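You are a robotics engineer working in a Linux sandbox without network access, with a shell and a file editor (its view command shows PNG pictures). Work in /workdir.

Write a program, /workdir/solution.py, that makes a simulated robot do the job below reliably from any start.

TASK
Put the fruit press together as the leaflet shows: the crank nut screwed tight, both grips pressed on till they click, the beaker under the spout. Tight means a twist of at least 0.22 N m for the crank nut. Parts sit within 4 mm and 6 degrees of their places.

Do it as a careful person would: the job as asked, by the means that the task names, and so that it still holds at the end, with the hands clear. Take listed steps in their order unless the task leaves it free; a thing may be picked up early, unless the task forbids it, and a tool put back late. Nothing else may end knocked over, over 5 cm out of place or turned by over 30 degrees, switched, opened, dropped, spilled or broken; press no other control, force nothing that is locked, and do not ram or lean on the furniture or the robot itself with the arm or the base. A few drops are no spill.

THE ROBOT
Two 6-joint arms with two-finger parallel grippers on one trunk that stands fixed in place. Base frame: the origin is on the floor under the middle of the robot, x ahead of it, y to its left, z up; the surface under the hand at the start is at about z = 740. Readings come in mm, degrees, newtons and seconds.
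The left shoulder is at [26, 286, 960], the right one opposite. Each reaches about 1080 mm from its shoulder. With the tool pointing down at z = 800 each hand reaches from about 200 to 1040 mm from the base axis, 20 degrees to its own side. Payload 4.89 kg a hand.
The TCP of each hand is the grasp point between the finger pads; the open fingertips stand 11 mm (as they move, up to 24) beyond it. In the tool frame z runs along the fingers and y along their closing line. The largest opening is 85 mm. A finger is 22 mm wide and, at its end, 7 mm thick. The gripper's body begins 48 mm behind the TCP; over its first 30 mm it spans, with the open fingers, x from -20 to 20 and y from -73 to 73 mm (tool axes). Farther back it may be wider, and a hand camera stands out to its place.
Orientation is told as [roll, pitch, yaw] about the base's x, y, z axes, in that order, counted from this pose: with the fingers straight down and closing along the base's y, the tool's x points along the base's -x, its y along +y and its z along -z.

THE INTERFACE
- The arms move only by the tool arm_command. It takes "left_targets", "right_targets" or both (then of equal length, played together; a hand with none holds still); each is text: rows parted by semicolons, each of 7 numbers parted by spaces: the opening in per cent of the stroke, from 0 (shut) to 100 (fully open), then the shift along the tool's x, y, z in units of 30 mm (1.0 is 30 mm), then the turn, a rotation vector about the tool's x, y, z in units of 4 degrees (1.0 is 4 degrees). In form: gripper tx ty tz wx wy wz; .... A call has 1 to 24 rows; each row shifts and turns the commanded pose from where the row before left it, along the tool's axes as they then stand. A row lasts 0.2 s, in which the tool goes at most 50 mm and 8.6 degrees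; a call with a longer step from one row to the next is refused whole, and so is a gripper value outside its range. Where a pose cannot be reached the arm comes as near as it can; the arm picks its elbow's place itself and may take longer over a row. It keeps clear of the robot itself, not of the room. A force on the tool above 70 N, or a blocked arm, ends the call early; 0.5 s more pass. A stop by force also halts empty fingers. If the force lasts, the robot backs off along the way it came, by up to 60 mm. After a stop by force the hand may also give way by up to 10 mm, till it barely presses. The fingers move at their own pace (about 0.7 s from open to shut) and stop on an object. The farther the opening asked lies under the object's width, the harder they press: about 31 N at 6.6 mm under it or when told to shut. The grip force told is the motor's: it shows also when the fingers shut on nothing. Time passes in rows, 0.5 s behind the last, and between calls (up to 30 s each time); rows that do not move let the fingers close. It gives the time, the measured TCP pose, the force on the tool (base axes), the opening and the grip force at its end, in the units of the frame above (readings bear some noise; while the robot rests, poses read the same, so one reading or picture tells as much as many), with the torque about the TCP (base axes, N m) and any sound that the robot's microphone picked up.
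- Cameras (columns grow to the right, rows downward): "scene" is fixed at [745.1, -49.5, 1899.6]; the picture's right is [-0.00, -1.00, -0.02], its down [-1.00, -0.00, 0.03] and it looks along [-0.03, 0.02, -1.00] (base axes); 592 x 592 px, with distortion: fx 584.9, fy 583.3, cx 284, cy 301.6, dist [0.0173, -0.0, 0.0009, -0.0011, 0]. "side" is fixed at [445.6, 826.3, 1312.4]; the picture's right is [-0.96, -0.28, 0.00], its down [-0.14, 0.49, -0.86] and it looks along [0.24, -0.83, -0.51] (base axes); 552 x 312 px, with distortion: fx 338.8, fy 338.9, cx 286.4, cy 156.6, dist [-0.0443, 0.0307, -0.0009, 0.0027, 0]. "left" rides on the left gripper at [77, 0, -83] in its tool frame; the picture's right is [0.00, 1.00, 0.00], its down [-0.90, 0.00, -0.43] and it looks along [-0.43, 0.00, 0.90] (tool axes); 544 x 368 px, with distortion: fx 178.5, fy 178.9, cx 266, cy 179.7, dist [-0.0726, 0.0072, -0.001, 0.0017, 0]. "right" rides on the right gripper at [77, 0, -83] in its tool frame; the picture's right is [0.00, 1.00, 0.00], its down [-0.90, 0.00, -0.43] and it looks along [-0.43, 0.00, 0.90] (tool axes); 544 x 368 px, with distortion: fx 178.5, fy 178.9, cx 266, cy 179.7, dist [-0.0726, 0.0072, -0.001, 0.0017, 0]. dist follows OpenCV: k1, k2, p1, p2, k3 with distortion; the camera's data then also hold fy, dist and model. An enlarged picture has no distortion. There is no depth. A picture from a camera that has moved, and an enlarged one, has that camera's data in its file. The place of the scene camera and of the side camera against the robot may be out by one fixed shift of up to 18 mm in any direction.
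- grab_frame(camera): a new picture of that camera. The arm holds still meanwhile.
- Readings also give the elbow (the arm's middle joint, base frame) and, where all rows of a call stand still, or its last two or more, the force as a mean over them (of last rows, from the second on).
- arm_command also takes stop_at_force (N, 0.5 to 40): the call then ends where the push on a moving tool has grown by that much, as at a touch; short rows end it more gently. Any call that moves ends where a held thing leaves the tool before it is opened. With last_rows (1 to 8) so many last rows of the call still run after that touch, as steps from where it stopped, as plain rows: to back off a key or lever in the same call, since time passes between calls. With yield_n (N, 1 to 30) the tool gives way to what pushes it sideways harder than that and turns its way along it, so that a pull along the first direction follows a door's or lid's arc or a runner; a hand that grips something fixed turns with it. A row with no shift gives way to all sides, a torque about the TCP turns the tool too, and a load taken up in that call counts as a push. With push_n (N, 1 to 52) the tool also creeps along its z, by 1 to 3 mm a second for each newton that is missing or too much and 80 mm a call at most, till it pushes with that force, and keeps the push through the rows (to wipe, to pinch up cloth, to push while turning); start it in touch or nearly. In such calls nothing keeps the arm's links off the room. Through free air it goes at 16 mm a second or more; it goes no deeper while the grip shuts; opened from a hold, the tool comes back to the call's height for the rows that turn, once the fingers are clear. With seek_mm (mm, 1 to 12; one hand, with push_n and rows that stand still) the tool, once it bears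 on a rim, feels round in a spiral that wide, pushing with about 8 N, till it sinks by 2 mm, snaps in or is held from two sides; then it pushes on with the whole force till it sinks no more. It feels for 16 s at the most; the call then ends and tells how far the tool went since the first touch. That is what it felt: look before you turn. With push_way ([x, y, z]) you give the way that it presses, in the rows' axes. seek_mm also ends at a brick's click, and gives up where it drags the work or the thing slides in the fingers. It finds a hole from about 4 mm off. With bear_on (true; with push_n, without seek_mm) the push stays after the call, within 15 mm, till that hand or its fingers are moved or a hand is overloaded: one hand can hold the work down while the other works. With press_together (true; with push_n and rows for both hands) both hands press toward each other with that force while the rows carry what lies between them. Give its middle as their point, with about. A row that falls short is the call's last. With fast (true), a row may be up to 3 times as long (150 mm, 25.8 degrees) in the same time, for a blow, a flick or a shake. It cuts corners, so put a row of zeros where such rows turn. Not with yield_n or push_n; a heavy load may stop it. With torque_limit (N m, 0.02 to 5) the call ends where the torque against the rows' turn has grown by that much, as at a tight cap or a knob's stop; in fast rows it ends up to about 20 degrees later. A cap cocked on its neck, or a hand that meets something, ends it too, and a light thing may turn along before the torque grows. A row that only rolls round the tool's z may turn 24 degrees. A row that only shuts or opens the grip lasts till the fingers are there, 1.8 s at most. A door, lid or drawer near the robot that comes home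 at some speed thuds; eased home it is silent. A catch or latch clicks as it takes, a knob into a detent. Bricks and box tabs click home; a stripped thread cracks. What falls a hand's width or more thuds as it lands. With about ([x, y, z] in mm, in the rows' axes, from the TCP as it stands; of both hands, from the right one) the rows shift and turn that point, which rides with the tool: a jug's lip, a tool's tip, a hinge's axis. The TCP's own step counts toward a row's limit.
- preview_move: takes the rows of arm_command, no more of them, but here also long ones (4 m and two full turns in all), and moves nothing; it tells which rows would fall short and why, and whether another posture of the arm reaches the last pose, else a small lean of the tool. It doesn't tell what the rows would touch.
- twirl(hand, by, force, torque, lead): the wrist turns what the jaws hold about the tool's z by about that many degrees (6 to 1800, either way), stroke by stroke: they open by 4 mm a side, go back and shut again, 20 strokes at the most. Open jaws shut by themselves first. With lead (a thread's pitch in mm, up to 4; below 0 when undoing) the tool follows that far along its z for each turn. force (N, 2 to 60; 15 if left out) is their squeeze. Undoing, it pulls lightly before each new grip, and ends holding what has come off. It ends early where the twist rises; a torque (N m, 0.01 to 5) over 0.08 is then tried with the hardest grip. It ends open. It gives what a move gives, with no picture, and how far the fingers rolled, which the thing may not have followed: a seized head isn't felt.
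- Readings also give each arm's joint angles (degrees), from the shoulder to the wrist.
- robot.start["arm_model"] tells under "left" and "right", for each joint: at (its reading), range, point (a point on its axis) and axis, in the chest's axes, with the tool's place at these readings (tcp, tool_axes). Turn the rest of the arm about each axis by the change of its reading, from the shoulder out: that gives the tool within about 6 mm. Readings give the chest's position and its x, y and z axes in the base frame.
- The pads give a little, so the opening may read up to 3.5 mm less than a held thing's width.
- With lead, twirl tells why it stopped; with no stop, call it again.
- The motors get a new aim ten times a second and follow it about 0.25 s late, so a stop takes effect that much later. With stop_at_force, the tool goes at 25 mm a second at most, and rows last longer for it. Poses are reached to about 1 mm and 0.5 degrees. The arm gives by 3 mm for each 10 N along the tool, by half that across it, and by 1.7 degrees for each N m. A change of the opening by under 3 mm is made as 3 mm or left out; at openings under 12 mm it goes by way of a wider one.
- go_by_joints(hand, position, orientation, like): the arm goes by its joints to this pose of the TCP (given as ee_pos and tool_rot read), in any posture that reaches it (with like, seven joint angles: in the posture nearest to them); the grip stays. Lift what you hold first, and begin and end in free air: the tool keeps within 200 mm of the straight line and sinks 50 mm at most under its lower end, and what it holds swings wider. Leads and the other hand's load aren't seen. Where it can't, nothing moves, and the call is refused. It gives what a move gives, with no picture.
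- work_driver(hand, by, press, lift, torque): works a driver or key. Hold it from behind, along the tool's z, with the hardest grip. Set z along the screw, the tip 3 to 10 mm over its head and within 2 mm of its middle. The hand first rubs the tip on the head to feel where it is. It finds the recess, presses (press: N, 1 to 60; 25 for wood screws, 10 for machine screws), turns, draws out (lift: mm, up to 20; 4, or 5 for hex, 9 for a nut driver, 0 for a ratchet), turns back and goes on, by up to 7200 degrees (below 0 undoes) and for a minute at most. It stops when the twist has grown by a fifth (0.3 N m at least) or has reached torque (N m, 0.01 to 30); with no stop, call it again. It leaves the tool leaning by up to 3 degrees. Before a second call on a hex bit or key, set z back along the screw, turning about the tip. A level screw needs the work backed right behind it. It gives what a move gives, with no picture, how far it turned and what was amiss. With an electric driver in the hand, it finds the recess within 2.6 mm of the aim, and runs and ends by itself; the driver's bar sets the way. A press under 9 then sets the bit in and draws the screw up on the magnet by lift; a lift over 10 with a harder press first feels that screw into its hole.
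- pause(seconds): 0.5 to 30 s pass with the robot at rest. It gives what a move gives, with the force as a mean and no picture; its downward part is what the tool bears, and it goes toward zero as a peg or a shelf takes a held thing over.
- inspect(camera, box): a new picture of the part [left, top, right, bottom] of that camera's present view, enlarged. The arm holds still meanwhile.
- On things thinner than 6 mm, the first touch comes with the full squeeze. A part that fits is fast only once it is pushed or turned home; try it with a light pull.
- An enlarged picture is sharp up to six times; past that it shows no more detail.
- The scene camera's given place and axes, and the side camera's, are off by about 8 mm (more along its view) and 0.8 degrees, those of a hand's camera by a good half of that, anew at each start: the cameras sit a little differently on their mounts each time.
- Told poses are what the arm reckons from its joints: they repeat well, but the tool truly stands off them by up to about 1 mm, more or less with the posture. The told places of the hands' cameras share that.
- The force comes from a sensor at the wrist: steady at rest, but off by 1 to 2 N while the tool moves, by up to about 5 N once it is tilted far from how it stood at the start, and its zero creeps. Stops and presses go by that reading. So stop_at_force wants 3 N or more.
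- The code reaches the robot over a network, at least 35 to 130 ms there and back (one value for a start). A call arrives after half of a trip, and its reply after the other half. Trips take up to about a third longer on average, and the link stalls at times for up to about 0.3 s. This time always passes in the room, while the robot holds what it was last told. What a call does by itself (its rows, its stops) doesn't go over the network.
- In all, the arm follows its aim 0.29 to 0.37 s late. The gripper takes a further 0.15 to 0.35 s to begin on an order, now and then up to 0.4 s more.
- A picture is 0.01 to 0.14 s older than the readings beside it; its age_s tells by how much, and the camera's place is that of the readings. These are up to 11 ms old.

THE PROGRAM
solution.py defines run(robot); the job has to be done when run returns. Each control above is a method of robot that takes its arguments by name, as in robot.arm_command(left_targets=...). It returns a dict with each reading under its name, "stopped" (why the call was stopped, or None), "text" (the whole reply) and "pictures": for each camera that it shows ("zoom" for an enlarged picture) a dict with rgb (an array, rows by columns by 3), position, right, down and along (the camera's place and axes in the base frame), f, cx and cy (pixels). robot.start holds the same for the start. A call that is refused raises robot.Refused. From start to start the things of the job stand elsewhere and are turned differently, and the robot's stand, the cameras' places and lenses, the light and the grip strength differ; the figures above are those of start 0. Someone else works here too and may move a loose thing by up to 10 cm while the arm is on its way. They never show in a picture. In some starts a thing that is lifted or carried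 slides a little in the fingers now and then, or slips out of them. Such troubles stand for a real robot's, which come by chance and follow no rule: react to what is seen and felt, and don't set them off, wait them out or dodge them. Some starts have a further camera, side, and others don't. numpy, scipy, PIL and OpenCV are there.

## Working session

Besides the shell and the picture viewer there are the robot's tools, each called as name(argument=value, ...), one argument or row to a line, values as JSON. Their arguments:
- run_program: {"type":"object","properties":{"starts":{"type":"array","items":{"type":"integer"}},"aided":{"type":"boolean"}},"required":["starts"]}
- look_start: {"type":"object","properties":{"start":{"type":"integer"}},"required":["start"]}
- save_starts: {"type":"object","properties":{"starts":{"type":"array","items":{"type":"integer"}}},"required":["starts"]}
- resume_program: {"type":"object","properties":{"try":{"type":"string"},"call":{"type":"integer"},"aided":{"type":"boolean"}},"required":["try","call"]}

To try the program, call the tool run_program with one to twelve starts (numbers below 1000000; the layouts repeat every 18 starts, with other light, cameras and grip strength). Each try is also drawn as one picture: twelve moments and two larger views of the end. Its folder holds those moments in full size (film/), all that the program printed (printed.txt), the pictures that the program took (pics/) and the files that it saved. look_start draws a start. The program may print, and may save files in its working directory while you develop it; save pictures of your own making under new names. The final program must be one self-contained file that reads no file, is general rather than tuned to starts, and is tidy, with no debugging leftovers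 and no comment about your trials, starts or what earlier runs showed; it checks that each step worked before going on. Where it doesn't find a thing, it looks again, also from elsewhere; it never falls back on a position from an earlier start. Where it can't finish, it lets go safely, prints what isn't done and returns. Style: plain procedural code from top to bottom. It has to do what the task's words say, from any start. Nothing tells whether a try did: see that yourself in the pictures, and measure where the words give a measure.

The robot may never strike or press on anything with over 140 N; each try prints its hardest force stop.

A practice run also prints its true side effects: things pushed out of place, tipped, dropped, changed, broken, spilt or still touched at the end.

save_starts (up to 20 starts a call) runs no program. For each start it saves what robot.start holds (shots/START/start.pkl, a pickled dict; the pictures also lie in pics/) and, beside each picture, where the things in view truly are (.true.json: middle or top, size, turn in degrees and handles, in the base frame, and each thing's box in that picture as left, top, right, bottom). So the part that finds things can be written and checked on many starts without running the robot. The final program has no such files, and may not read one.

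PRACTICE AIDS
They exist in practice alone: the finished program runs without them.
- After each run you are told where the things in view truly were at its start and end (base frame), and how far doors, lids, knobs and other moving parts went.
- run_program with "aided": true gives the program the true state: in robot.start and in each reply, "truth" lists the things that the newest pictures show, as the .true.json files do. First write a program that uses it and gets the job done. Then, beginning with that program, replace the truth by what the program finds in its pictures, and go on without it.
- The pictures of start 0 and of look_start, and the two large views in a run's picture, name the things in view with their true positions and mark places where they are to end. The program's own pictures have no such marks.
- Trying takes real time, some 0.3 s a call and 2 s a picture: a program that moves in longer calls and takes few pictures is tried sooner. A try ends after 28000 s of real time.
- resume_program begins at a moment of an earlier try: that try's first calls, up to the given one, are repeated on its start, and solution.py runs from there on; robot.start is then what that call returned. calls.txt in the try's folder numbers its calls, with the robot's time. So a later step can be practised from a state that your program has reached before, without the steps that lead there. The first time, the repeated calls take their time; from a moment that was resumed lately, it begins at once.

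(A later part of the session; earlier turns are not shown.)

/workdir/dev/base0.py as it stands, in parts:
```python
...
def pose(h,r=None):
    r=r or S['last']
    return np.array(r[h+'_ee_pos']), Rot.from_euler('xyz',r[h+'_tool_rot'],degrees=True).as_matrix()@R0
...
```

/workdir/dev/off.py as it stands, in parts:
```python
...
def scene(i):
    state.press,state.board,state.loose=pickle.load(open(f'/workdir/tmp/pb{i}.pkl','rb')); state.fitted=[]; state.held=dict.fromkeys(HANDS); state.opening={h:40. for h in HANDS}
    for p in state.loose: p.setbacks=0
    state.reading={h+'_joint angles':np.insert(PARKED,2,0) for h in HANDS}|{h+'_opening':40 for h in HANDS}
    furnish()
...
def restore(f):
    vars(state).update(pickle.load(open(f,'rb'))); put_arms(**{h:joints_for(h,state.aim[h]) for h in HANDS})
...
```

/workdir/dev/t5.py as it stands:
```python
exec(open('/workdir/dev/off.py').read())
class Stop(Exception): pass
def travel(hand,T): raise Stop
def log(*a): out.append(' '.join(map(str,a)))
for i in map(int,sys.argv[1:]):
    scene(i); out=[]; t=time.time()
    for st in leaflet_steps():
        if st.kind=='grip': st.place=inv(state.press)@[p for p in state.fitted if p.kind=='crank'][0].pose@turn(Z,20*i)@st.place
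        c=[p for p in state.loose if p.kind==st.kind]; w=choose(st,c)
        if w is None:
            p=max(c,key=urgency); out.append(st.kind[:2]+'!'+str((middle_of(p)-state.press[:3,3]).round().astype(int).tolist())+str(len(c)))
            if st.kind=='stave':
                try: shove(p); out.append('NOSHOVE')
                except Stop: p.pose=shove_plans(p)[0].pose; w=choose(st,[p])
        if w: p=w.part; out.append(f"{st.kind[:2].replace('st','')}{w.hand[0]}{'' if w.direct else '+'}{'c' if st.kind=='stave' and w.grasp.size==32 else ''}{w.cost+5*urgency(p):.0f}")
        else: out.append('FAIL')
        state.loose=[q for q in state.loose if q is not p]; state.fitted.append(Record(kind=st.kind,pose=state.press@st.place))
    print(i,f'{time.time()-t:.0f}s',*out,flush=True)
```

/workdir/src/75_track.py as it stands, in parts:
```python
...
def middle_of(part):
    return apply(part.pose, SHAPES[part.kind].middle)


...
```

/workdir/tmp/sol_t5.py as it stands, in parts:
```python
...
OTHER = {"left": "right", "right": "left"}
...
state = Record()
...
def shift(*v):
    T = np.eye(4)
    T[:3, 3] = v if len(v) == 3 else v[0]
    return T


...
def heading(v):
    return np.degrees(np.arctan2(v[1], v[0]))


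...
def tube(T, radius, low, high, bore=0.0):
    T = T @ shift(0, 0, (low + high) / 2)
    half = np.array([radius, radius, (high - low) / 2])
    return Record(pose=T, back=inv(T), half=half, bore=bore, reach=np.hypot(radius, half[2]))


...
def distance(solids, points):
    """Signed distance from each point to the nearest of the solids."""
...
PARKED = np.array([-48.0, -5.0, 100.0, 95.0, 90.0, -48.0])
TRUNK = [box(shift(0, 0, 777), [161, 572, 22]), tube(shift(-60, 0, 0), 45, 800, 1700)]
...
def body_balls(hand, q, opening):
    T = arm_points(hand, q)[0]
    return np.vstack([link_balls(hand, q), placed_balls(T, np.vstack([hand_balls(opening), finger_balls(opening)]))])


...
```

run_program(
  starts=[40,44,45,50,42,46,47,49,51],
  aided=true,
)

```text
start 40: the program ran to its end; ended at 1598 s after 803 calls; force stops 0; side effects: none; picture: runs/020_start40/film.png
truly, at the start (base frame, mm): drain disc middle [751.0, -88.0, 762.0], turned 7.0 degrees; pressing plate middle [814.0, -247.0, 765.0], turned 0.0 degrees; packing block middle [646.0, -12.0, 770.0], turned -5.0 degrees; packing block middle [571.0, -154.0, 770.0], turned -81.0 degrees; thrust washer middle [673.0, -303.0, 756.0], turned -99.0 degrees; oak stave middle [529.0, 527.0, 757.0], turned 168.0 degrees; oak stave middle [554.0, 458.0, 807.0], turned -90.0 degrees; oak stave middle [690.0, 333.0, 757.0], turned -179.0 degrees; oak stave middle [569.0, 273.0, 799.0], turned 176.0 degrees; oak stave middle [534.0, 217.0, 757.0], turned 48.0 degrees; oak stave middle [578.0, 433.0, 773.0], turned -52.0 degrees; oak stave middle [664.0, 452.0, 807.0], turned 11.0 degrees; oak stave middle [731.0, 291.0, 757.0], turned 11.0 degrees; oak stave middle [754.0, 362.0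, 807.0], turned -167.0 degrees; oak stave middle [531.0, 371.0, 766.0], turned -87.0 degrees; iron hoop middle [775.0, 460.0, 761.0], turned -90.0 degrees
truly, at the end (base frame, mm): drain disc middle [750.0, 131.0, 828.0], turned -24.0 degrees; pressing plate middle [750.0, 130.0, 851.0], turned 82.0 degrees; packing block middle [750.0, 130.0, 882.0], turned 41.0 degrees; packing block middle [751.0, 130.0, 918.0], turned -21.0 degrees; thrust washer middle [750.0, 130.0, 941.0], turned 14.0 degrees; oak stave middle [685.0, 130.0, 873.0], turned -90.0 degrees; oak stave middle [802.0, 91.0, 873.0], turned -126.0 degrees; oak stave middle [697.0, 91.0, 873.0], turned 126.0 degrees; oak stave middle [815.0, 129.0, 873.0], turned 90.0 degrees; oak stave middle [697.0, 169.0, 873.0], turned 53.0 degrees; oak stave middle [770.0, 190.0, 873.0], turned 161.0 degrees; oak stave middle [770.0, 69.0, 873.0], turned 18.0 degrees; oak stave middle [730.0, 191.0, 873.0], turned 18.0 degrees; oak stave middle [802.0, 167.0, 873.0], turned 126.0 degrees; oak stave middle [730.0, 69.0, 873.0], turned 162.0 degrees; iron hoop middle [750.0, 128.0, 922.0], turned -58.0 degrees

start 44: the program ran to its end; ended at 1528 s after 774 calls; force stops 0; side effects: none; picture: runs/020_start44/film.png
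truly, at the start (base frame, mm): drain disc middle [829.0, -92.0, 762.0], turned 90.0 degrees; pressing plate middle [852.0, -249.0, 765.0], turned -28.0 degrees; packing block middle [681.0, -30.0, 770.0], turned 20.0 degrees; packing block middle [672.0, -129.0, 770.0], turned 67.0 degrees; thrust washer middle [682.0, -308.0, 754.0], turned 152.0 degrees; oak stave middle [596.0, 493.0, 757.0], turned 172.0 degrees; oak stave middle [545.0, 151.0, 757.0], turned 7.0 degrees; oak stave middle [588.0, 211.0, 760.0], turned 175.0 degrees; oak stave middle [668.0, 287.0, 757.0], turned 179.0 degrees; oak stave middle [669.0, 376.0, 807.0], turned -101.0 degrees; oak stave middle [534.0, 572.0, 753.0], turned -65.0 degrees; oak stave middle [602.0, 333.0, 807.0], turned -147.0 degrees; oak stave middle [739.0, 252.0, 757.0], turned 84.0 degrees; oak stave middle [613.0, 393.0, 807.0], turned 80.0 degrees; oak stave middle [741.0, 278.0, 763.0], turned -97.0 degrees; iron hoop middle [775.0, 460.0, 761.0], turned -90.0 degrees
truly, at the end (base frame, mm): drain disc middle [750.0, 130.0, 828.0], turned 154.0 degrees; pressing plate middle [749.0, 130.0, 851.0], turned 52.0 degrees; packing block middle [750.0, 129.0, 918.0], turned 53.0 degrees; packing block middle [750.0, 130.0, 882.0], turned 121.0 degrees; thrust washer middle [750.0, 129.0, 941.0], turned -109.0 degrees; oak stave middle [686.0, 129.0, 873.0], turned -90.0 degrees; oak stave middle [770.0, 191.0, 873.0], turned -18.0 degrees; oak stave middle [770.0, 68.0, 873.0], turned -162.0 degrees; oak stave middle [697.0, 168.0, 873.0], turned 54.0 degrees; oak stave middle [815.0, 129.0, 873.0], turned 90.0 degrees; oak stave middle [730.0, 191.0, 873.0], turned -162.0 degrees; oak stave middle [802.0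, 91.0, 873.0], turned -126.0 degrees; oak stave middle [697.0, 92.0, 873.0], turned -54.0 degrees; oak stave middle [802.0, 167.0, 873.0], turned -54.0 degrees; oak stave middle [730.0, 68.0, 873.0], turned -18.0 degrees; iron hoop middle [749.0, 129.0, 921.0], turned -90.0 degrees

start 45: the program ran to its end; ended at 1382 s after 730 calls; force stops 0; side effects: none; picture: runs/020_start45/film.png
truly, at the start (base frame, mm): drain disc middle [495.0, -170.0, 762.0], turned -90.0 degrees; pressing plate middle [583.0, -329.0, 764.0], turned -94.0 degrees; packing block middle [375.0, -160.0, 770.0], turned -90.0 degrees; packing block middle [356.0, -264.0, 770.0], turned -52.0 degrees; thrust washer middle [375.0, -340.0, 757.0], turned -90.0 degrees; oak stave middle [212.0, 433.0, 751.0], turned 180.0 degrees; oak stave middle [348.0, 345.0, 806.0], turned -76.0 degrees; oak stave middle [350.0, 158.0, 769.0], turned 165.0 degrees; oak stave middle [245.0, 122.0, 765.0], turned -71.0 degrees; oak stave middle [387.0, -107.0, 757.0], turned 88.0 degrees; oak stave middle [519.0, 537.0, 745.0], turned -23.0 degrees; oak stave middle [326.0, 358.0, 807.0], turned -90.0 degrees; oak stave middle [227.0, 269.0, 764.0], turned 100.0 degrees; oak stave middle [399.0, 143.0, 797.0], turned 38.0 degrees; oak stave middle [260.0, 77.0, 757.0], turned 168.0 degrees; iron hoop middle [475.0, 360.0, 761.0], turned -90.0 degrees
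truly, at the end (base frame, mm): drain disc middle [451.0, 31.0, 828.0], turned -112.0 degrees; pressing plate middle [451.0, 30.0, 851.0], turned -54.0 degrees; packing block middle [450.0, 30.0, 882.0], turned -35.0 degrees; packing block middle [451.0, 30.0, 918.0], turned -17.0 degrees; thrust washer middle [375.0, -340.0, 757.0], turned -90.0 degrees; oak stave middle [217.0, 449.0, 753.0], turned 180.0 degrees; oak stave middle [503.0, -8.0, 873.0], turned -126.0 degrees; oak stave middle [430.0, 92.0, 873.0], turned 18.0 degrees; oak stave middle [470.0, -32.0, 873.0], turned 18.0 degrees; oak stave middle [398.0, -8.0, 873.0], turned 126.0 degrees; oak stave middle [398.0, 68.0, 873.0], turned -126.0 degrees; oak stave middle [503.0, 68.0, 873.0], turned 126.0 degrees; oak stave middle [430.0, -32.0, 873.0], turned 162.0 degrees; oak stave middle [515.0, 30.0, 873.0], turned -90.0 degrees; oak stave middle [471.0, 91.0, 873.0], turned 162.0 degrees; iron hoop middle [475.0, 360.0, 761.0], turned -90.0 degrees
Not done: stave 10, hoop, washer, crank nut, first grip, second grip, beaker. Stopped because the fingers met something beside the stave.

start 50: the program ran to its end; ended at 1898 s after 916 calls; force stops 0; side effects: none; picture: runs/020_start50/film.png
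truly, at the start (base frame, mm): drain disc middle [543.0, -189.0, 762.0], turned 27.0 degrees; pressing plate middle [479.0, -340.0, 765.0], turned 100.0 degrees; packing block middle [340.0, -179.0, 770.0], turned 68.0 degrees; packing block middle [343.0, -250.0, 770.0], turned -89.0 degrees; thrust washer middle [329.0, -331.0, 757.0], turned 179.0 degrees; oak stave middle [369.0, 369.0, 757.0], turned -16.0 degrees; oak stave middle [413.0, 174.0, 757.0], turned 123.0 degrees; oak stave middle [231.0, -25.0, 757.0], turned 140.0 degrees; oak stave middle [232.0, 77.0, 757.0], turned 58.0 degrees; oak stave middle [410.0, -94.0, 757.0], turned -106.0 degrees; oak stave middle [292.0, 435.0, 757.0], turned -7.0 degrees; oak stave middle [286.0, 314.0, 807.0], turned 55.0 degrees; oak stave middle [551.0, 223.0, 757.0], turned 7.0 degrees; oak stave middle [236.0, 119.0, 757.0], turned -117.0 degrees; oak stave middle [439.0, 236.0, 757.0], turned 109.0 degrees; iron hoop middle [475.0, 360.0, 761.0], turned -90.0 degrees
truly, at the end (base frame, mm): drain disc middle [451.0, 30.0, 828.0], turned 2.0 degrees; pressing plate middle [450.0, 31.0, 851.0], turned -177.0 degrees; packing block middle [451.0, 30.0, 882.0], turned 121.0 degrees; packing block middle [450.0, 31.0, 918.0], turned -9.0 degrees; thrust washer middle [450.0, 30.0, 941.0], turned -111.0 degrees; oak stave middle [385.0, 31.0, 873.0], turned 90.0 degrees; oak stave middle [470.0, 91.0, 873.0], turned 162.0 degrees; oak stave middle [503.0, -8.0, 873.0], turned -126.0 degrees; oak stave middle [398.0, -7.0, 873.0], turned -54.0 degrees; oak stave middle [430.0, 92.0, 873.0], turned 18.0 degrees; oak stave middle [502.0, 68.0, 873.0], turned 126.0 degrees; oak stave middle [514.0, 30.0, 873.0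], turned -90.0 degrees; oak stave middle [430.0, -32.0, 873.0], turned -18.0 degrees; oak stave middle [397.0, 69.0, 873.0], turned -126.0 degrees; oak stave middle [469.0, -32.0, 873.0], turned -162.0 degrees; iron hoop middle [449.0, 29.0, 921.0], turned 167.0 degrees
Not done: second grip, beaker. Stopped because the grip cannot be grasped.

start 42: the program ran to its end; ended at 1539 s after 774 calls; force stops 0; side effects: none; picture: runs/020_start42/film.png
truly, at the start (base frame, mm): drain disc middle [851.0, -91.0, 762.0], turned -2.0 degrees; pressing plate middle [891.0, -276.0, 765.0], turned -154.0 degrees; packing block middle [716.0, -91.0, 770.0], turned -74.0 degrees; packing block middle [692.0, -228.0, 770.0], turned 47.0 degrees; thrust washer middle [598.0, -316.0, 757.0], turned 92.0 degrees; oak stave middle [703.0, 505.0, 757.0], turned 66.0 degrees; oak stave middle [596.0, 355.0, 772.0], turned 126.0 degrees; oak stave middle [567.0, 175.0, 754.0], turned -7.0 degrees; oak stave middle [623.0, 306.0, 772.0], turned -33.0 degrees; oak stave middle [669.0, 311.0, 807.0], turned 29.0 degrees; oak stave middle [563.0, 365.0, 752.0], turned 2.0 degrees; oak stave middle [703.0, 385.0, 807.0], turned 75.0 degrees; oak stave middle [720.0, 307.0, 757.0], turned -173.0 degrees; oak stave middle [717.0, 205.0, 807.0], turned -159.0 degrees; oak stave middle [805.0, 214.0, 757.0], turned -75.0 degrees; iron hoop middle [825.0, 410.0, 761.0], turned -90.0 degrees
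truly, at the end (base frame, mm): drain disc middle [800.0, 80.0, 828.0], turned 42.0 degrees; pressing plate middle [800.0, 79.0, 851.0], turned -175.0 degrees; packing block middle [799.0, 80.0, 918.0], turned -101.0 degrees; packing block middle [799.0, 80.0, 882.0], turned 113.0 degrees; thrust washer middle [799.0, 80.0, 941.0], turned 68.0 degrees; oak stave middle [779.0, 18.0, 873.0], turned 162.0 degrees; oak stave middle [820.0, 141.0, 873.0], turned -19.0 degrees; oak stave middle [780.0, 141.0, 873.0], turned 18.0 degrees; oak stave middle [820.0, 18.0, 873.0], turned -162.0 degrees; oak stave middle [852.0, 41.0, 873.0], turned 54.0 degrees; oak stave middle [747.0, 119.0, 873.0], turned 54.0 degrees; oak stave middle [852.0, 118.0, 873.0], turned -54.0 degrees; oak stave middle [735.0, 80.0, 873.0], turned 90.0 degrees; oak stave middle [865.0, 80.0, 873.0], turned 90.0 degrees; oak stave middle [747.0, 42.0, 873.0], turned 126.0 degrees; iron hoop middle [800.0, 79.0, 921.0], turned -77.0 degrees

start 46: the program ran to its end; ended at 1509 s after 765 calls; force stops 0; side effects: none; picture: runs/020_start46/film.png
truly, at the start (base frame, mm): drain disc middle [645.0, -153.0, 762.0], turned 117.0 degrees; pressing plate middle [638.0, -297.0, 765.0], turned -2.0 degrees; packing block middle [458.0, -87.0, 770.0], turned -106.0 degrees; packing block middle [475.0, -200.0, 770.0], turned -90.0 degrees; thrust washer middle [475.0, -290.0, 757.0], turned -90.0 degrees; oak stave middle [389.0, 520.0, 752.0], turned 90.0 degrees; oak stave middle [361.0, 147.0, 757.0], turned -49.0 degrees; oak stave middle [331.0, 252.0, 765.0], turned 57.0 degrees; oak stave middle [536.0, 202.0, 757.0], turned -89.0 degrees; oak stave middle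 [356.0, -63.0, 757.0], turned -120.0 degrees; oak stave middle [464.0, 450.0, 807.0], turned -121.0 degrees; oak stave middle [429.0, 246.0, 772.0], turned -103.0 degrees; oak stave middle [511.0, 263.0, 807.0], turned 45.0 degrees; oak stave middle [565.0, 279.0, 757.0], turned -32.0 degrees; oak stave middle [489.0, 297.0, 757.0], turned 141.0 degrees; iron hoop middle [575.0, 410.0, 761.0], turned -90.0 degrees
truly, at the end (base frame, mm): drain disc middle [551.0, 80.0, 828.0], turned 96.0 degrees; pressing plate middle [550.0, 80.0, 851.0], turned 76.0 degrees; packing block middle [550.0, 80.0, 882.0], turned -50.0 degrees; packing block middle [550.0, 81.0, 918.0], turned -52.0 degrees; thrust washer middle [549.0, 80.0, 941.0], turned -2.0 degrees; oak stave middle [485.0, 80.0, 873.0], turned 90.0 degrees; oak stave middle [570.0, 139.0, 873.0], turned -18.0 degrees; oak stave middle [530.0, 18.0, 873.0], turned -18.0 degrees; oak stave middle [498.0, 118.0, 873.0], turned -126.0 degrees; oak stave middle [570.0, 18.0, 873.0], turned -162.0 degrees; oak stave middle [615.0, 79.0, 873.0], turned 90.0 degrees; oak stave middle [531.0, 139.0, 873.0], turned -162.0 degrees; oak stave middle [602.0, 42.0, 873.0], turned 54.0 degrees; oak stave middle [602.0, 118.0, 873.0], turned -54.0 degrees; oak stave middle [497.0, 42.0, 873.0], turned 126.0 degrees; iron hoop middle [550.0, 78.0, 922.0], turned -118.0 degrees

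start 47: the program ran to its end; ended at 1475 s after 769 calls; force stops 0; side effects: none; picture: runs/020_start47/film.png
truly, at the start (base frame, mm): drain disc middle [571.0, -123.0, 762.0], turned 98.0 degrees; pressing plate middle [580.0, -297.0, 765.0], turned -70.0 degrees; packing block middle [403.0, -117.0, 770.0], turned 161.0 degrees; packing block middle [438.0, -238.0, 770.0], turned 113.0 degrees; thrust washer middle [317.0, -311.0, 757.0], turned 142.0 degrees; oak stave middle [351.0, 486.0, 757.0], turned 179.0 degrees; oak stave middle [365.0, 381.0, 768.0], turned -90.0 degrees; oak stave middle [308.0, 346.0, 807.0], turned -90.0 degrees; oak stave middle [356.0, 265.0, 771.0], turned -165.0 degrees; oak stave middle [283.0, 158.0, 757.0], turned 65.0 degrees; oak stave middle [367.0, 428.0, 773.0], turned -90.0 degrees; oak stave middle [322.0, 312.0, 773.0], turned -29.0 degrees; oak stave middle [349.0, 214.0, 757.0], turned -160.0 degrees; oak stave middle [461.0, 253.0, 757.0], turned -57.0 degrees; oak stave middle [407.0, -48.0, 757.0], turned 107.0 degrees; iron hoop middle [525.0, 410.0, 761.0], turned -90.0 degrees
truly, at the end (base frame, mm): drain disc middle [500.0, 80.0, 828.0], turned 158.0 degrees; pressing plate middle [501.0, 80.0, 851.0], turned 20.0 degrees; packing block middle [501.0, 80.0, 918.0], turned -140.0 degrees; packing block middle [500.0, 80.0, 882.0], turned 179.0 degrees; thrust washer middle [500.0, 80.0, 941.0], turned -118.0 degrees; oak stave middle [480.0, 18.0, 873.0], turned 163.0 degrees; oak stave middle [520.0, 19.0, 873.0], turned 18.0 degrees; oak stave middle [566.0, 80.0, 873.0], turned 90.0 degrees; oak stave middle [520.0, 142.0, 873.0], turned -17.0 degrees; oak stave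 middle [480.0, 142.0, 873.0], turned 18.0 degrees; oak stave middle [553.0, 42.0, 873.0], turned -126.0 degrees; oak stave middle [553.0, 118.0, 873.0], turned -54.0 degrees; oak stave middle [435.0, 80.0, 873.0], turned 90.0 degrees; oak stave middle [447.0, 117.0, 873.0], turned -126.0 degrees; oak stave middle [447.0, 41.0, 873.0], turned 126.0 degrees; iron hoop middle [500.0, 80.0, 921.0], turned -71.0 degrees

start 49: the program ran to its end; ended at 1541 s after 777 calls; force stops 0; side effects: none; picture: runs/020_start49/film.png
truly, at the start (base frame, mm): drain disc middle [814.0, -116.0, 762.0], turned -121.0 degrees; pressing plate middle [745.0, -270.0, 765.0], turned -90.0 degrees; packing block middle [596.0, -68.0, 770.0], turned 7.0 degrees; packing block middle [596.0, -213.0, 770.0], turned -52.0 degrees; thrust washer middle [625.0, -290.0, 757.0], turned -90.0 degrees; oak stave middle [549.0, 463.0, 757.0], turned 175.0 degrees; oak stave middle [550.0, 384.0, 807.0], turned -150.0 degrees; oak stave middle [534.0, 183.0, 764.0], turned 166.0 degrees; oak stave middle [504.0, 284.0, 807.0], turned -90.0 degrees; oak stave middle [749.0, 276.0, 757.0], turned 122.0 degrees; oak stave middle [477.0, 348.0, 757.0], turned 174.0 degrees; oak stave middle [770.0, 219.0, 757.0], turned 122.0 degrees; oak stave middle [530.0, 290.0, 804.0], turned -93.0 degrees; oak stave middle [509.0, 110.0, 757.0], turned 163.0 degrees; oak stave middle [484.0, -44.0, 757.0], turned 129.0 degrees; iron hoop middle [707.0, 405.0, 761.0], turned 88.0 degrees
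truly, at the end (base frame, mm): drain disc middle [700.0, 79.0, 828.0], turned -152.0 degrees; pressing plate middle [701.0, 80.0, 851.0], turned -19.0 degrees; packing block middle [701.0, 80.0, 918.0], turned 69.0 degrees; packing block middle [701.0, 80.0, 882.0], turned 22.0 degrees; thrust washer middle [700.0, 79.0, 941.0], turned -15.0 degrees; oak stave middle [648.0, 118.0, 873.0], turned -126.0 degrees; oak stave middle [752.0, 116.0, 873.0], turned 126.0 degrees; oak stave middle [720.0, 18.0, 873.0], turned 18.0 degrees; oak stave middle [753.0, 41.0, 873.0], turned 54.0 degrees; oak stave middle [720.0, 141.0, 873.0], turned -18.0 degrees; oak stave middle [635.0, 80.0, 873.0], turned 90.0 degrees; oak stave middle [680.0, 19.0, 873.0], turned 162.0 degrees; oak stave middle [765.0, 79.0, 873.0], turned -90.0 degrees; oak stave middle [647.0, 41.0, 873.0], turned 126.0 degrees; oak stave middle [681.0, 139.0, 873.0], turned 18.0 degrees; iron hoop middle [699.0, 78.0, 922.0], turned 56.0 degrees

start 51: the program ran to its end; ended at 1533 s after 819 calls; force stops 0; side effects: none; picture: runs/020_start51/film.png
truly, at the start (base frame, mm): drain disc middle [495.0, -120.0, 762.0], turned -90.0 degrees; pressing plate middle [544.0, -273.0, 765.0], turned 30.0 degrees; packing block middle [379.0, -65.0, 770.0], turned -114.0 degrees; packing block middle [354.0, -179.0, 770.0], turned 159.0 degrees; thrust washer middle [325.0, -325.0, 757.0], turned 82.0 degrees; oak stave middle [280.0, 405.0, 770.0], turned -23.0 degrees; oak stave middle [317.0, 306.0, 772.0], turned 37.0 degrees; oak stave middle [367.0, 376.0, 807.0], turned -160.0 degrees; oak stave middle [237.0, 172.0, 757.0], turned 78.0 degrees; oak stave middle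 [439.0, 244.0, 757.0], turned -121.0 degrees; oak stave middle [238.0, 520.0, 755.0], turned -31.0 degrees; oak stave middle [332.0, 408.0, 807.0], turned -90.0 degrees; oak stave middle [459.0, 300.0, 757.0], turned 74.0 degrees; oak stave middle [369.0, 251.0, 757.0], turned 12.0 degrees; oak stave middle [316.0, 245.0, 807.0], turned 53.0 degrees; iron hoop middle [475.0, 410.0, 761.0], turned -90.0 degrees
truly, at the end (base frame, mm): drain disc middle [451.0, 80.0, 828.0], turned -118.0 degrees; pressing plate middle [450.0, 80.0, 851.0], turned 106.0 degrees; packing block middle [451.0, 80.0, 882.0], turned -75.0 degrees; packing block middle [450.0, 80.0, 918.0], turned 179.0 degrees; thrust washer middle [450.0, 81.0, 941.0], turned -135.0 degrees; oak stave middle [385.0, 80.0, 873.0], turned 90.0 degrees; oak stave middle [471.0, 18.0, 873.0], turned -162.0 degrees; oak stave middle [515.0, 80.0, 873.0], turned 90.0 degrees; oak stave middle [470.0, 142.0, 873.0], turned -18.0 degrees; oak stave middle [431.0, 141.0, 873.0], turned -162.0 degrees; oak stave middle [397.0, 42.0, 873.0], turned -54.0 degrees; oak stave middle [503.0, 118.0, 873.0], turned 126.0 degrees; oak stave middle [430.0, 19.0, 873.0], turned 162.0 degrees; oak stave middle [397.0, 119.0, 873.0], turned 54.0 degrees; oak stave middle [502.0, 42.0, 873.0], turned 54.0 degrees; iron hoop middle [451.0, 81.0, 921.0], turned -42.0 degrees
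```

```bash
cd /workdir && sed -i 's/def travel(hand,T): raise Stop/def travel(hand,*T): raise Stop/' dev/t5.py; for s in 46 49 40; do sed -n '/STEP 14/,/STEP 15/p' runs/020_start$s/log.txt | grep -v "anchor\|update\|last look" | cut -c1-190; sed -n '/STEP 15/,$p' runs/020_start$s/log.txt | grep "TRUTH.*\(st\|hoop\)" | cut -c1-150; echo; done; grep -h "SETBACK\|shove\|follow\|put down\|not there" runs/020_start{40,42,44,46,47,49,51}/log.txt | cut -c1-330
```

```text
1041#563 STEP 14 cpu 136
1049#569 pick hoop left [575.2 410.  760.5] size 14 28 cost 2.2 tilt 1 True
1059#574   shut 12.7 34.2 [-1.1, -0.3, 1.3]
1078#583   held left hoop [80. 80. 80. 58. 36.] [-0.5  1.  -0.4 -0.   1.1  0. ] 1.5
1080#585    TRUTH hoop:1.3/z943/t0
1082#586    TRUTH hoop:0.9/z931/t0
1082#586   feel left 7.0 [-0.4, 0.0, -0.1] [-0.6 -0.  -6.9 -0.1  0.  -0.2]
1082#586   set True 0.9 [-0.4, 0.0, -0.1]
1084#587    TRUTH st7:62.4/z873/t3 st8:62.0/z873/t4 hoop:0.9/z922/t0
1085#592   sight hoop [81. 81.] [ 0.8 -0.6 -0.3 -0.2 -0.   0. ]
1085#592 STEP 15 cpu 139

1035#567 STEP 14 cpu 125
1044#573 pick hoop left [707.3 404.1 760.2] size 14 28 cost 2.0 tilt 0 True
1055#578   shut 12.7 40.3 [-0.6, 0.1, -0.3]
1074#586   held left hoop [69. 69. 46. 34. 30.] [-0.7  0.   0.6 -0.4  0.1 -0. ] 0.8
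1077#588    TRUTH hoop:0.2/z943/t0
1079#589    TRUTH hoop:0.2/z930/t1
1079#589   feel left 5.7 [0.1, 0.0, 0.0] [-1.1 -0.4 -5.5 -0.2 -0.1  0.1]
1079#589   set True -0.5 [0.1, 0.0, 0.0]
1080#590    TRUTH st6:63.7/z873/t2 st2:63.3/z873/t1 st8:62.8/z873/t3 hoop:1.3/z922/t0
1082#595   sight hoop [60. 60.] [ 0.5 -1.4 -0.9 -0.5  0.3 -0. ]
1082#595 STEP 15 cpu 128

1032#573 STEP 14 cpu 144
1042#579 pick hoop left [775.3 460.7 760.8] size 14 28 cost 2.4 tilt 0 True
1055#584   shut 13.2 28.7 [-0.4, 0.4, 0.5]
1074#593   held left hoop [72. 72. 70. 45. 30.] [-0.7  0.4  0.6 -0.1  0.4  0. ] 1.0
1077#595    TRUTH hoop:1.2/z943/t0
1079#596    TRUTH hoop:1.2/z930/t0
1079#596   feel left 6.3 [-1.1, 0.6, -0.1] [-0.9 -0.3 -6.2 -0.2  0.1  0.1]
1079#596   set True 0.2 [-1.1, 0.6, -0.1]
1080#597    TRUTH st8:64.1/z873/t2 st6:63.6/z873/t2 hoop:2.4/z922/t0
1082#602   sight hoop [68. 67.] [-0.7 -1.  -0.7 -0.3  0.3 -0. ]
1082#602 STEP 15 cpu 147
1488#744    TRUTH st7:63.0/z873/t1

157#87 SETBACK the disc has moved
168#94 SETBACK the disc is gone from its place
927#519 shove left [594.1 425.6 778.3] [ 0.9 39.1  0. ] [ 0.  0. -1.] 90 12.0
945#524 SETBACK the stave cannot be grasped
185#100 SETBACK the disc does not find its place
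461#285 SETBACK the stave has moved
872#495 SETBACK a part slipped out of the fingers
906#516 SETBACK a part slipped out of the fingers
993#572 shove left [298.3 366.1 780.5] [ 2.1 49.1  0. ] [-0.3  0.  -0.9] 90 8.6
1008#576 SETBACK the stave cannot be grasped
```

```bash
cd /workdir && for s in 45 50; do echo "== $s"; grep -v "anchor\|TRUTH\|sight\|set True" runs/020_start$s/log.txt | tac | sed '/STEP/q' | tac | cut -c1-150 | head -24; done
```

```text
== 45
941#538 STEP 13 cpu 126
952#545 update [212.8 432.5 751.2] 95 3 1 st69
952#545 shove left [214.6 368.  767.5] [  0.1 117.8   0. ] [-0.6  0.  -0.8] -90 10.5
963#547   feel left 4.5 [-0.5, 1.1, 0.0] [ 2.7 -0.4 -3.5 -0.1  0.2  0.1]
963#547 SETBACK the fingers met something beside the stave
973#555 update [211.9 433.  750.4] 95 3 1 st75
973#555 shove left [215.3 368.4 767.5] [  0.3 117.9   0. ] [-0.6  0.  -0.8] -90 9.8
984#557   feel left 4.9 [-0.4, 0.6, 0.0] [ 3.4  0.4 -3.5  0.2 -0.1  0.1]
984#557 SETBACK the fingers met something beside the stave
993#564 update [212.7 433.5 750.8] 95 3 1 st72
993#564 shove left [215.5 368.6 767.5] [ -0.1 118.    0. ] [-0.6 -0.  -0.8] -90 9.8
1003#566   feel left 4.8 [-1.2, 0.1, 0.3] [ 3.1  0.2 -3.6  0.1  0.2  0. ]
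1003#566 SETBACK the fingers met something beside the stave
1012#573 update [212.7 433.7 749.6] 95 3 1 st73
1012#573 shove left [215.8 369.5 767.5] [ -0.2 117.9   0. ] [-0.6 -0.  -0.8] -90 9.6
1023#575   feel left 5.2 [-0.2, 0.4, 0.0] [ 3.5  0.1 -3.8 -0.2  0.   0.5]
1023#575 SETBACK the fingers met something beside the stave
1038#583 update [212.9 434.6 751.3] 95 3 1 st76
1038#583 shove left [216.3 369.9 767.5] [  0.  117.8   0. ] [-0.6  0.  -0.8] -90 9.1
1048#585   feel left 4.7 [0.0, 1.0, 0.0] [ 3.2 -0.8 -3.4  0.   0.4  0.1]
1048#585 SETBACK the fingers met something beside the stave
1058#592 update [213.5 434.9 750.6] 95 3 1 st74
1058#592 shove left [216.5 370.2 767.5] [  0.  112.9   0. ] [-0.6  0.  -0.8] -90 8.9
1068#594   feel left 5.1 [-0.2, 0.3, -0.7] [ 3.8  0.2 -3.4 -0.3  0.  -0.2]
== 50
1530#762 STEP 18 cpu 204
1542#765 update [ 235.6 -381.   762.7] 95 1 1 gr45
1542#765 pick grip left [ 235.5 -381.   764.9] size 23 37 cost 17.0 tilt 17 True
1555#768   not there [ 234.4 -345.6  877.6] [ -75.5   11.4 -115.4    5.9   -7.8   -3.5] [ 64.9  40.   80.8 135.5  82.1  36.3] [ 59.2  32.4  79.4 135.6
left_ee_pos: [307.9, -339.2, 994.7]
left_tool_rot: [-22.0, -13.5, -22.8]
left_force: [-0.3, 0.7, -1.8]
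left_wrist_torque: [-0.22, -0.08, 0.04]
left_opening: 36.9
left_grasp_force: 0.1
left_joint angles: [59.2, 32.4, 0.0, 79.4, 135.6, 80.1, 35.9]
left_elbow: [171.1, 220.9, 1319.1]
left h
1555#768 SETBACK the left arm did not arrive (None)
1566#773 update [ 235.5 -381.   764.9] 95 2 1 gr67
1566#773 pick grip left [ 234.6 -381.   763.3] size 23 37 cost 23.0 tilt 8 True
1571#775   not there [ 243.9 -387.   877.2] [-22.8  11.5   1.4   3.4  13.5 -35.7] [66.6 56.6 43.  93.2 85.7 33.6] [61.7 63.2 31.1 80.4 74.4 63.4] time
left_ee_pos: [269.0, -389.4, 872.8]
left_tool_rot: [5.8, 19.9, 4.6]
left_force: [1.2, 0.5, -0.9]
left_wrist_torque: [-0.07, 0.14, 0.03]
left_opening: 36.9
left_grasp_force: 0.1
left_joint angles: [61.7, 63.2, 0.0, 31.1, 80.4, 74.4, 63.4]
```

```bash
cd /workdir && export OMP_NUM_THREADS=1; grep -h -B7 -A6 "SETBACK the disc does not" runs/020_start4*/log.txt | grep -v anchor | cut -c1-150; grep -A9 "not there" runs/020_start50/log.txt | grep "left h\|^left_j\|not there" | cut -c1-260 | head -8; cat > tmp/q5.py <<'EOF'
exec(open('/workdir/dev/off.py').read())
restore('runs/020_start50/state00.pkl')
for p in state.loose:
    if p.kind=='grip': print(middle_of(p),p.pose[:3,2].round(2))
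base=[tube(shift(60,y,0),60,800,1025) for y in(-420,420)]
for h,q in (('right',[-32,-53,140,85,93,-61]),('left',[59.2,32.4,79.4,135.6,80.1,35.9]),('left',[64.9,40,80.8,135.5,82.1,36.3]),('left',[61.7,63.2,31.1,80.4,74.4,63.4]),('left',[66.6,56.6,43,93.2,85.7,33.6])):
    B=body_balls(h,np.array(q,float),37); d=distance(base,B[4:,:3])-B[4:,3]; O=body_balls(OTHER[h],PARKED,85)
    t=distance(TRUNK,B[4:,:3])-B[4:,3]
    D=np.linalg.norm(B[:,None,:3]-O[None,:,:3],axis=2)-B[:,None,3]-O[None,:,3]
    print(h,q,'base',d.min().round(),d.argmin()+4,'trunk',t.min().round(),t.argmin()+4,'other',D.min().round(),np.unravel_index(D.argmin(),D.shape))
for i in range(18):
    scene(i); print(i,[(middle_of(p)[:2].round().astype(int).tolist(),round(heading(p.pose[:3,2]))) for p in state.loose if p.kind=='grip'],end='; ')
EOF
python tmp/q5.py
```

```text
166#89   last look 0.67 0.3 537
170#91   shut 30.4 40.2 [-0.8, -2.0, 0.3]
181#98   held right disc [59. 59. 50. 42. 39.] [ 0.1 -0.2  0.1 -0.2  0.2  0.1] 0.3
185#100   feel right 138.3 [0.6, -1.7, -0.1] [ -79.8   -0.5 -112.9    0.2   -0.1    0.1]
185#100   set True 142.3 [0.6, -1.7, -0.1]
185#100 SETBACK the disc does not find its place
190#108   held right disc [57. 58. 51. 45. 39.] [-1.2  0.  -0.2  0.  -0.2 -0. ] 1.3
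199#110    TRUTH disc:0.2/z830/t1
200#111    TRUTH disc:0.9/z828/t0
200#111   feel right 7.9 [0.3, -1.0, 1.2] [-4.7 -0.1 -6.4 -0.  -0.6 -0.3]
1458#717   not there [ 407.6   89.1 1014.6] [16.5 20.5 44.4 -7.2 -1.   6.3] [ 64.6  48.   61.3  19.3 161.5  -0. ] [ 60.6  44.1  65.   22.8 158.3   2.8] time: 1457.6
left_joint angles: [-47.9, -4.9, 0.0, 99.7, 94.8, 90.0, -48.0]
1460#720   not there [ 407.6   89.1 1014.6] [16.5 20.4 44.3 -7.2 -1.   6.3] [ 64.6  48.   61.3  19.3 161.5  -0. ] [ 60.6  44.1  65.   22.8 158.3   2.7] time: 1460.3
left_joint angles: [-47.9, -4.9, 0.0, 99.7, 94.8, 90.0, -48.0]
1463#723   not there [ 407.6   89.1 1014.6] [16.5 20.4 44.3 -7.2 -1.   6.3] [ 64.6  48.   61.3  19.3 161.5  -0. ] [ 60.6  44.1  65.   22.8 158.3   2.7] time: 1462.9
left_joint angles: [-47.9, -4.9, 0.0, 99.7, 94.8, 90.0, -48.0]
1555#768   not there [ 234.4 -345.6  877.6] [ -75.5   11.4 -115.4    5.9   -7.8   -3.5] [ 64.9  40.   80.8 135.5  82.1  36.3] [ 59.2  32.4  79.4 135.6  80.1  35.9] time: 1554.9
left_joint angles: [59.2, 32.4, 0.0, 79.4, 135.6, 80.1, 35.9]
[ 236.38 -378.69  761.79] [-0.84  0.54  0.06]
[ 301.03 -387.49  761.66] [-0.6   0.8   0.06]
right [-32, -53, 140, 85, 93, -61] base 66.0 85 trunk 48.0 7 other 403.0 (np.int64(7), np.int64(5))
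left [59.2, 32.4, 79.4, 135.6, 80.1, 35.9] base 129.0 4 trunk 87.0 7 other 3.0 (np.int64(85), np.int64(2))
left [64.9, 40, 80.8, 135.5, 82.1, 36.3] base 79.0 70 trunk 52.0 7 other -36.0 (np.int64(85), np.int64(0))
left [61.7, 63.2, 31.1, 80.4, 74.4, 63.4] base 79.0 85 trunk 60.0 6 other 15.0 (np.int64(85), np.int64(0))
left [66.6, 56.6, 43, 93.2, 85.7, 33.6] base 57.0 85 trunk 33.0 7 other -47.0 (np.int64(85), np.int64(0))
0 [([589, -480], -174), ([845, -467], -23)]; 1 [([683, -317], -147), ([501, -274], 145)]; 2 [([238, -372], -27), ([280, -357], -110)]; 3 [([526, -441], 135), ([631, -339], -72)]; 4 [([536, -264], 7), ([639, -222], -123)]; 5 [([281, -332], -61), ([362, -258], -128)]; 6 [([683, -365], -169), ([726, -331], -85)]; 7 [([799, -321], 29), ([592, -271], 145)]; 8 [([579, -204], -71), ([539, -278], -128)]; 9 [([313, -464], -3), ([260, -392], -42)]; 10 [([350, -413], -176), ([331, -299], -74)]; 11 [([449, -340], 75), ([374, -316], 80)]; 12 [([338, -344], -13), ([458, -352], -165)]; 13 [([486, -259], 175), ([605, -383], -24)]; 14 [([301, -389], 127), ([237, -380], 146)]; 15 [([389, -267], -13), ([263, -335], 13)]; 16 [([289, -275], -80), ([361, -338], 156)]; 17 [([527, -366], -150), ([522, -320], 20)]; 
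```

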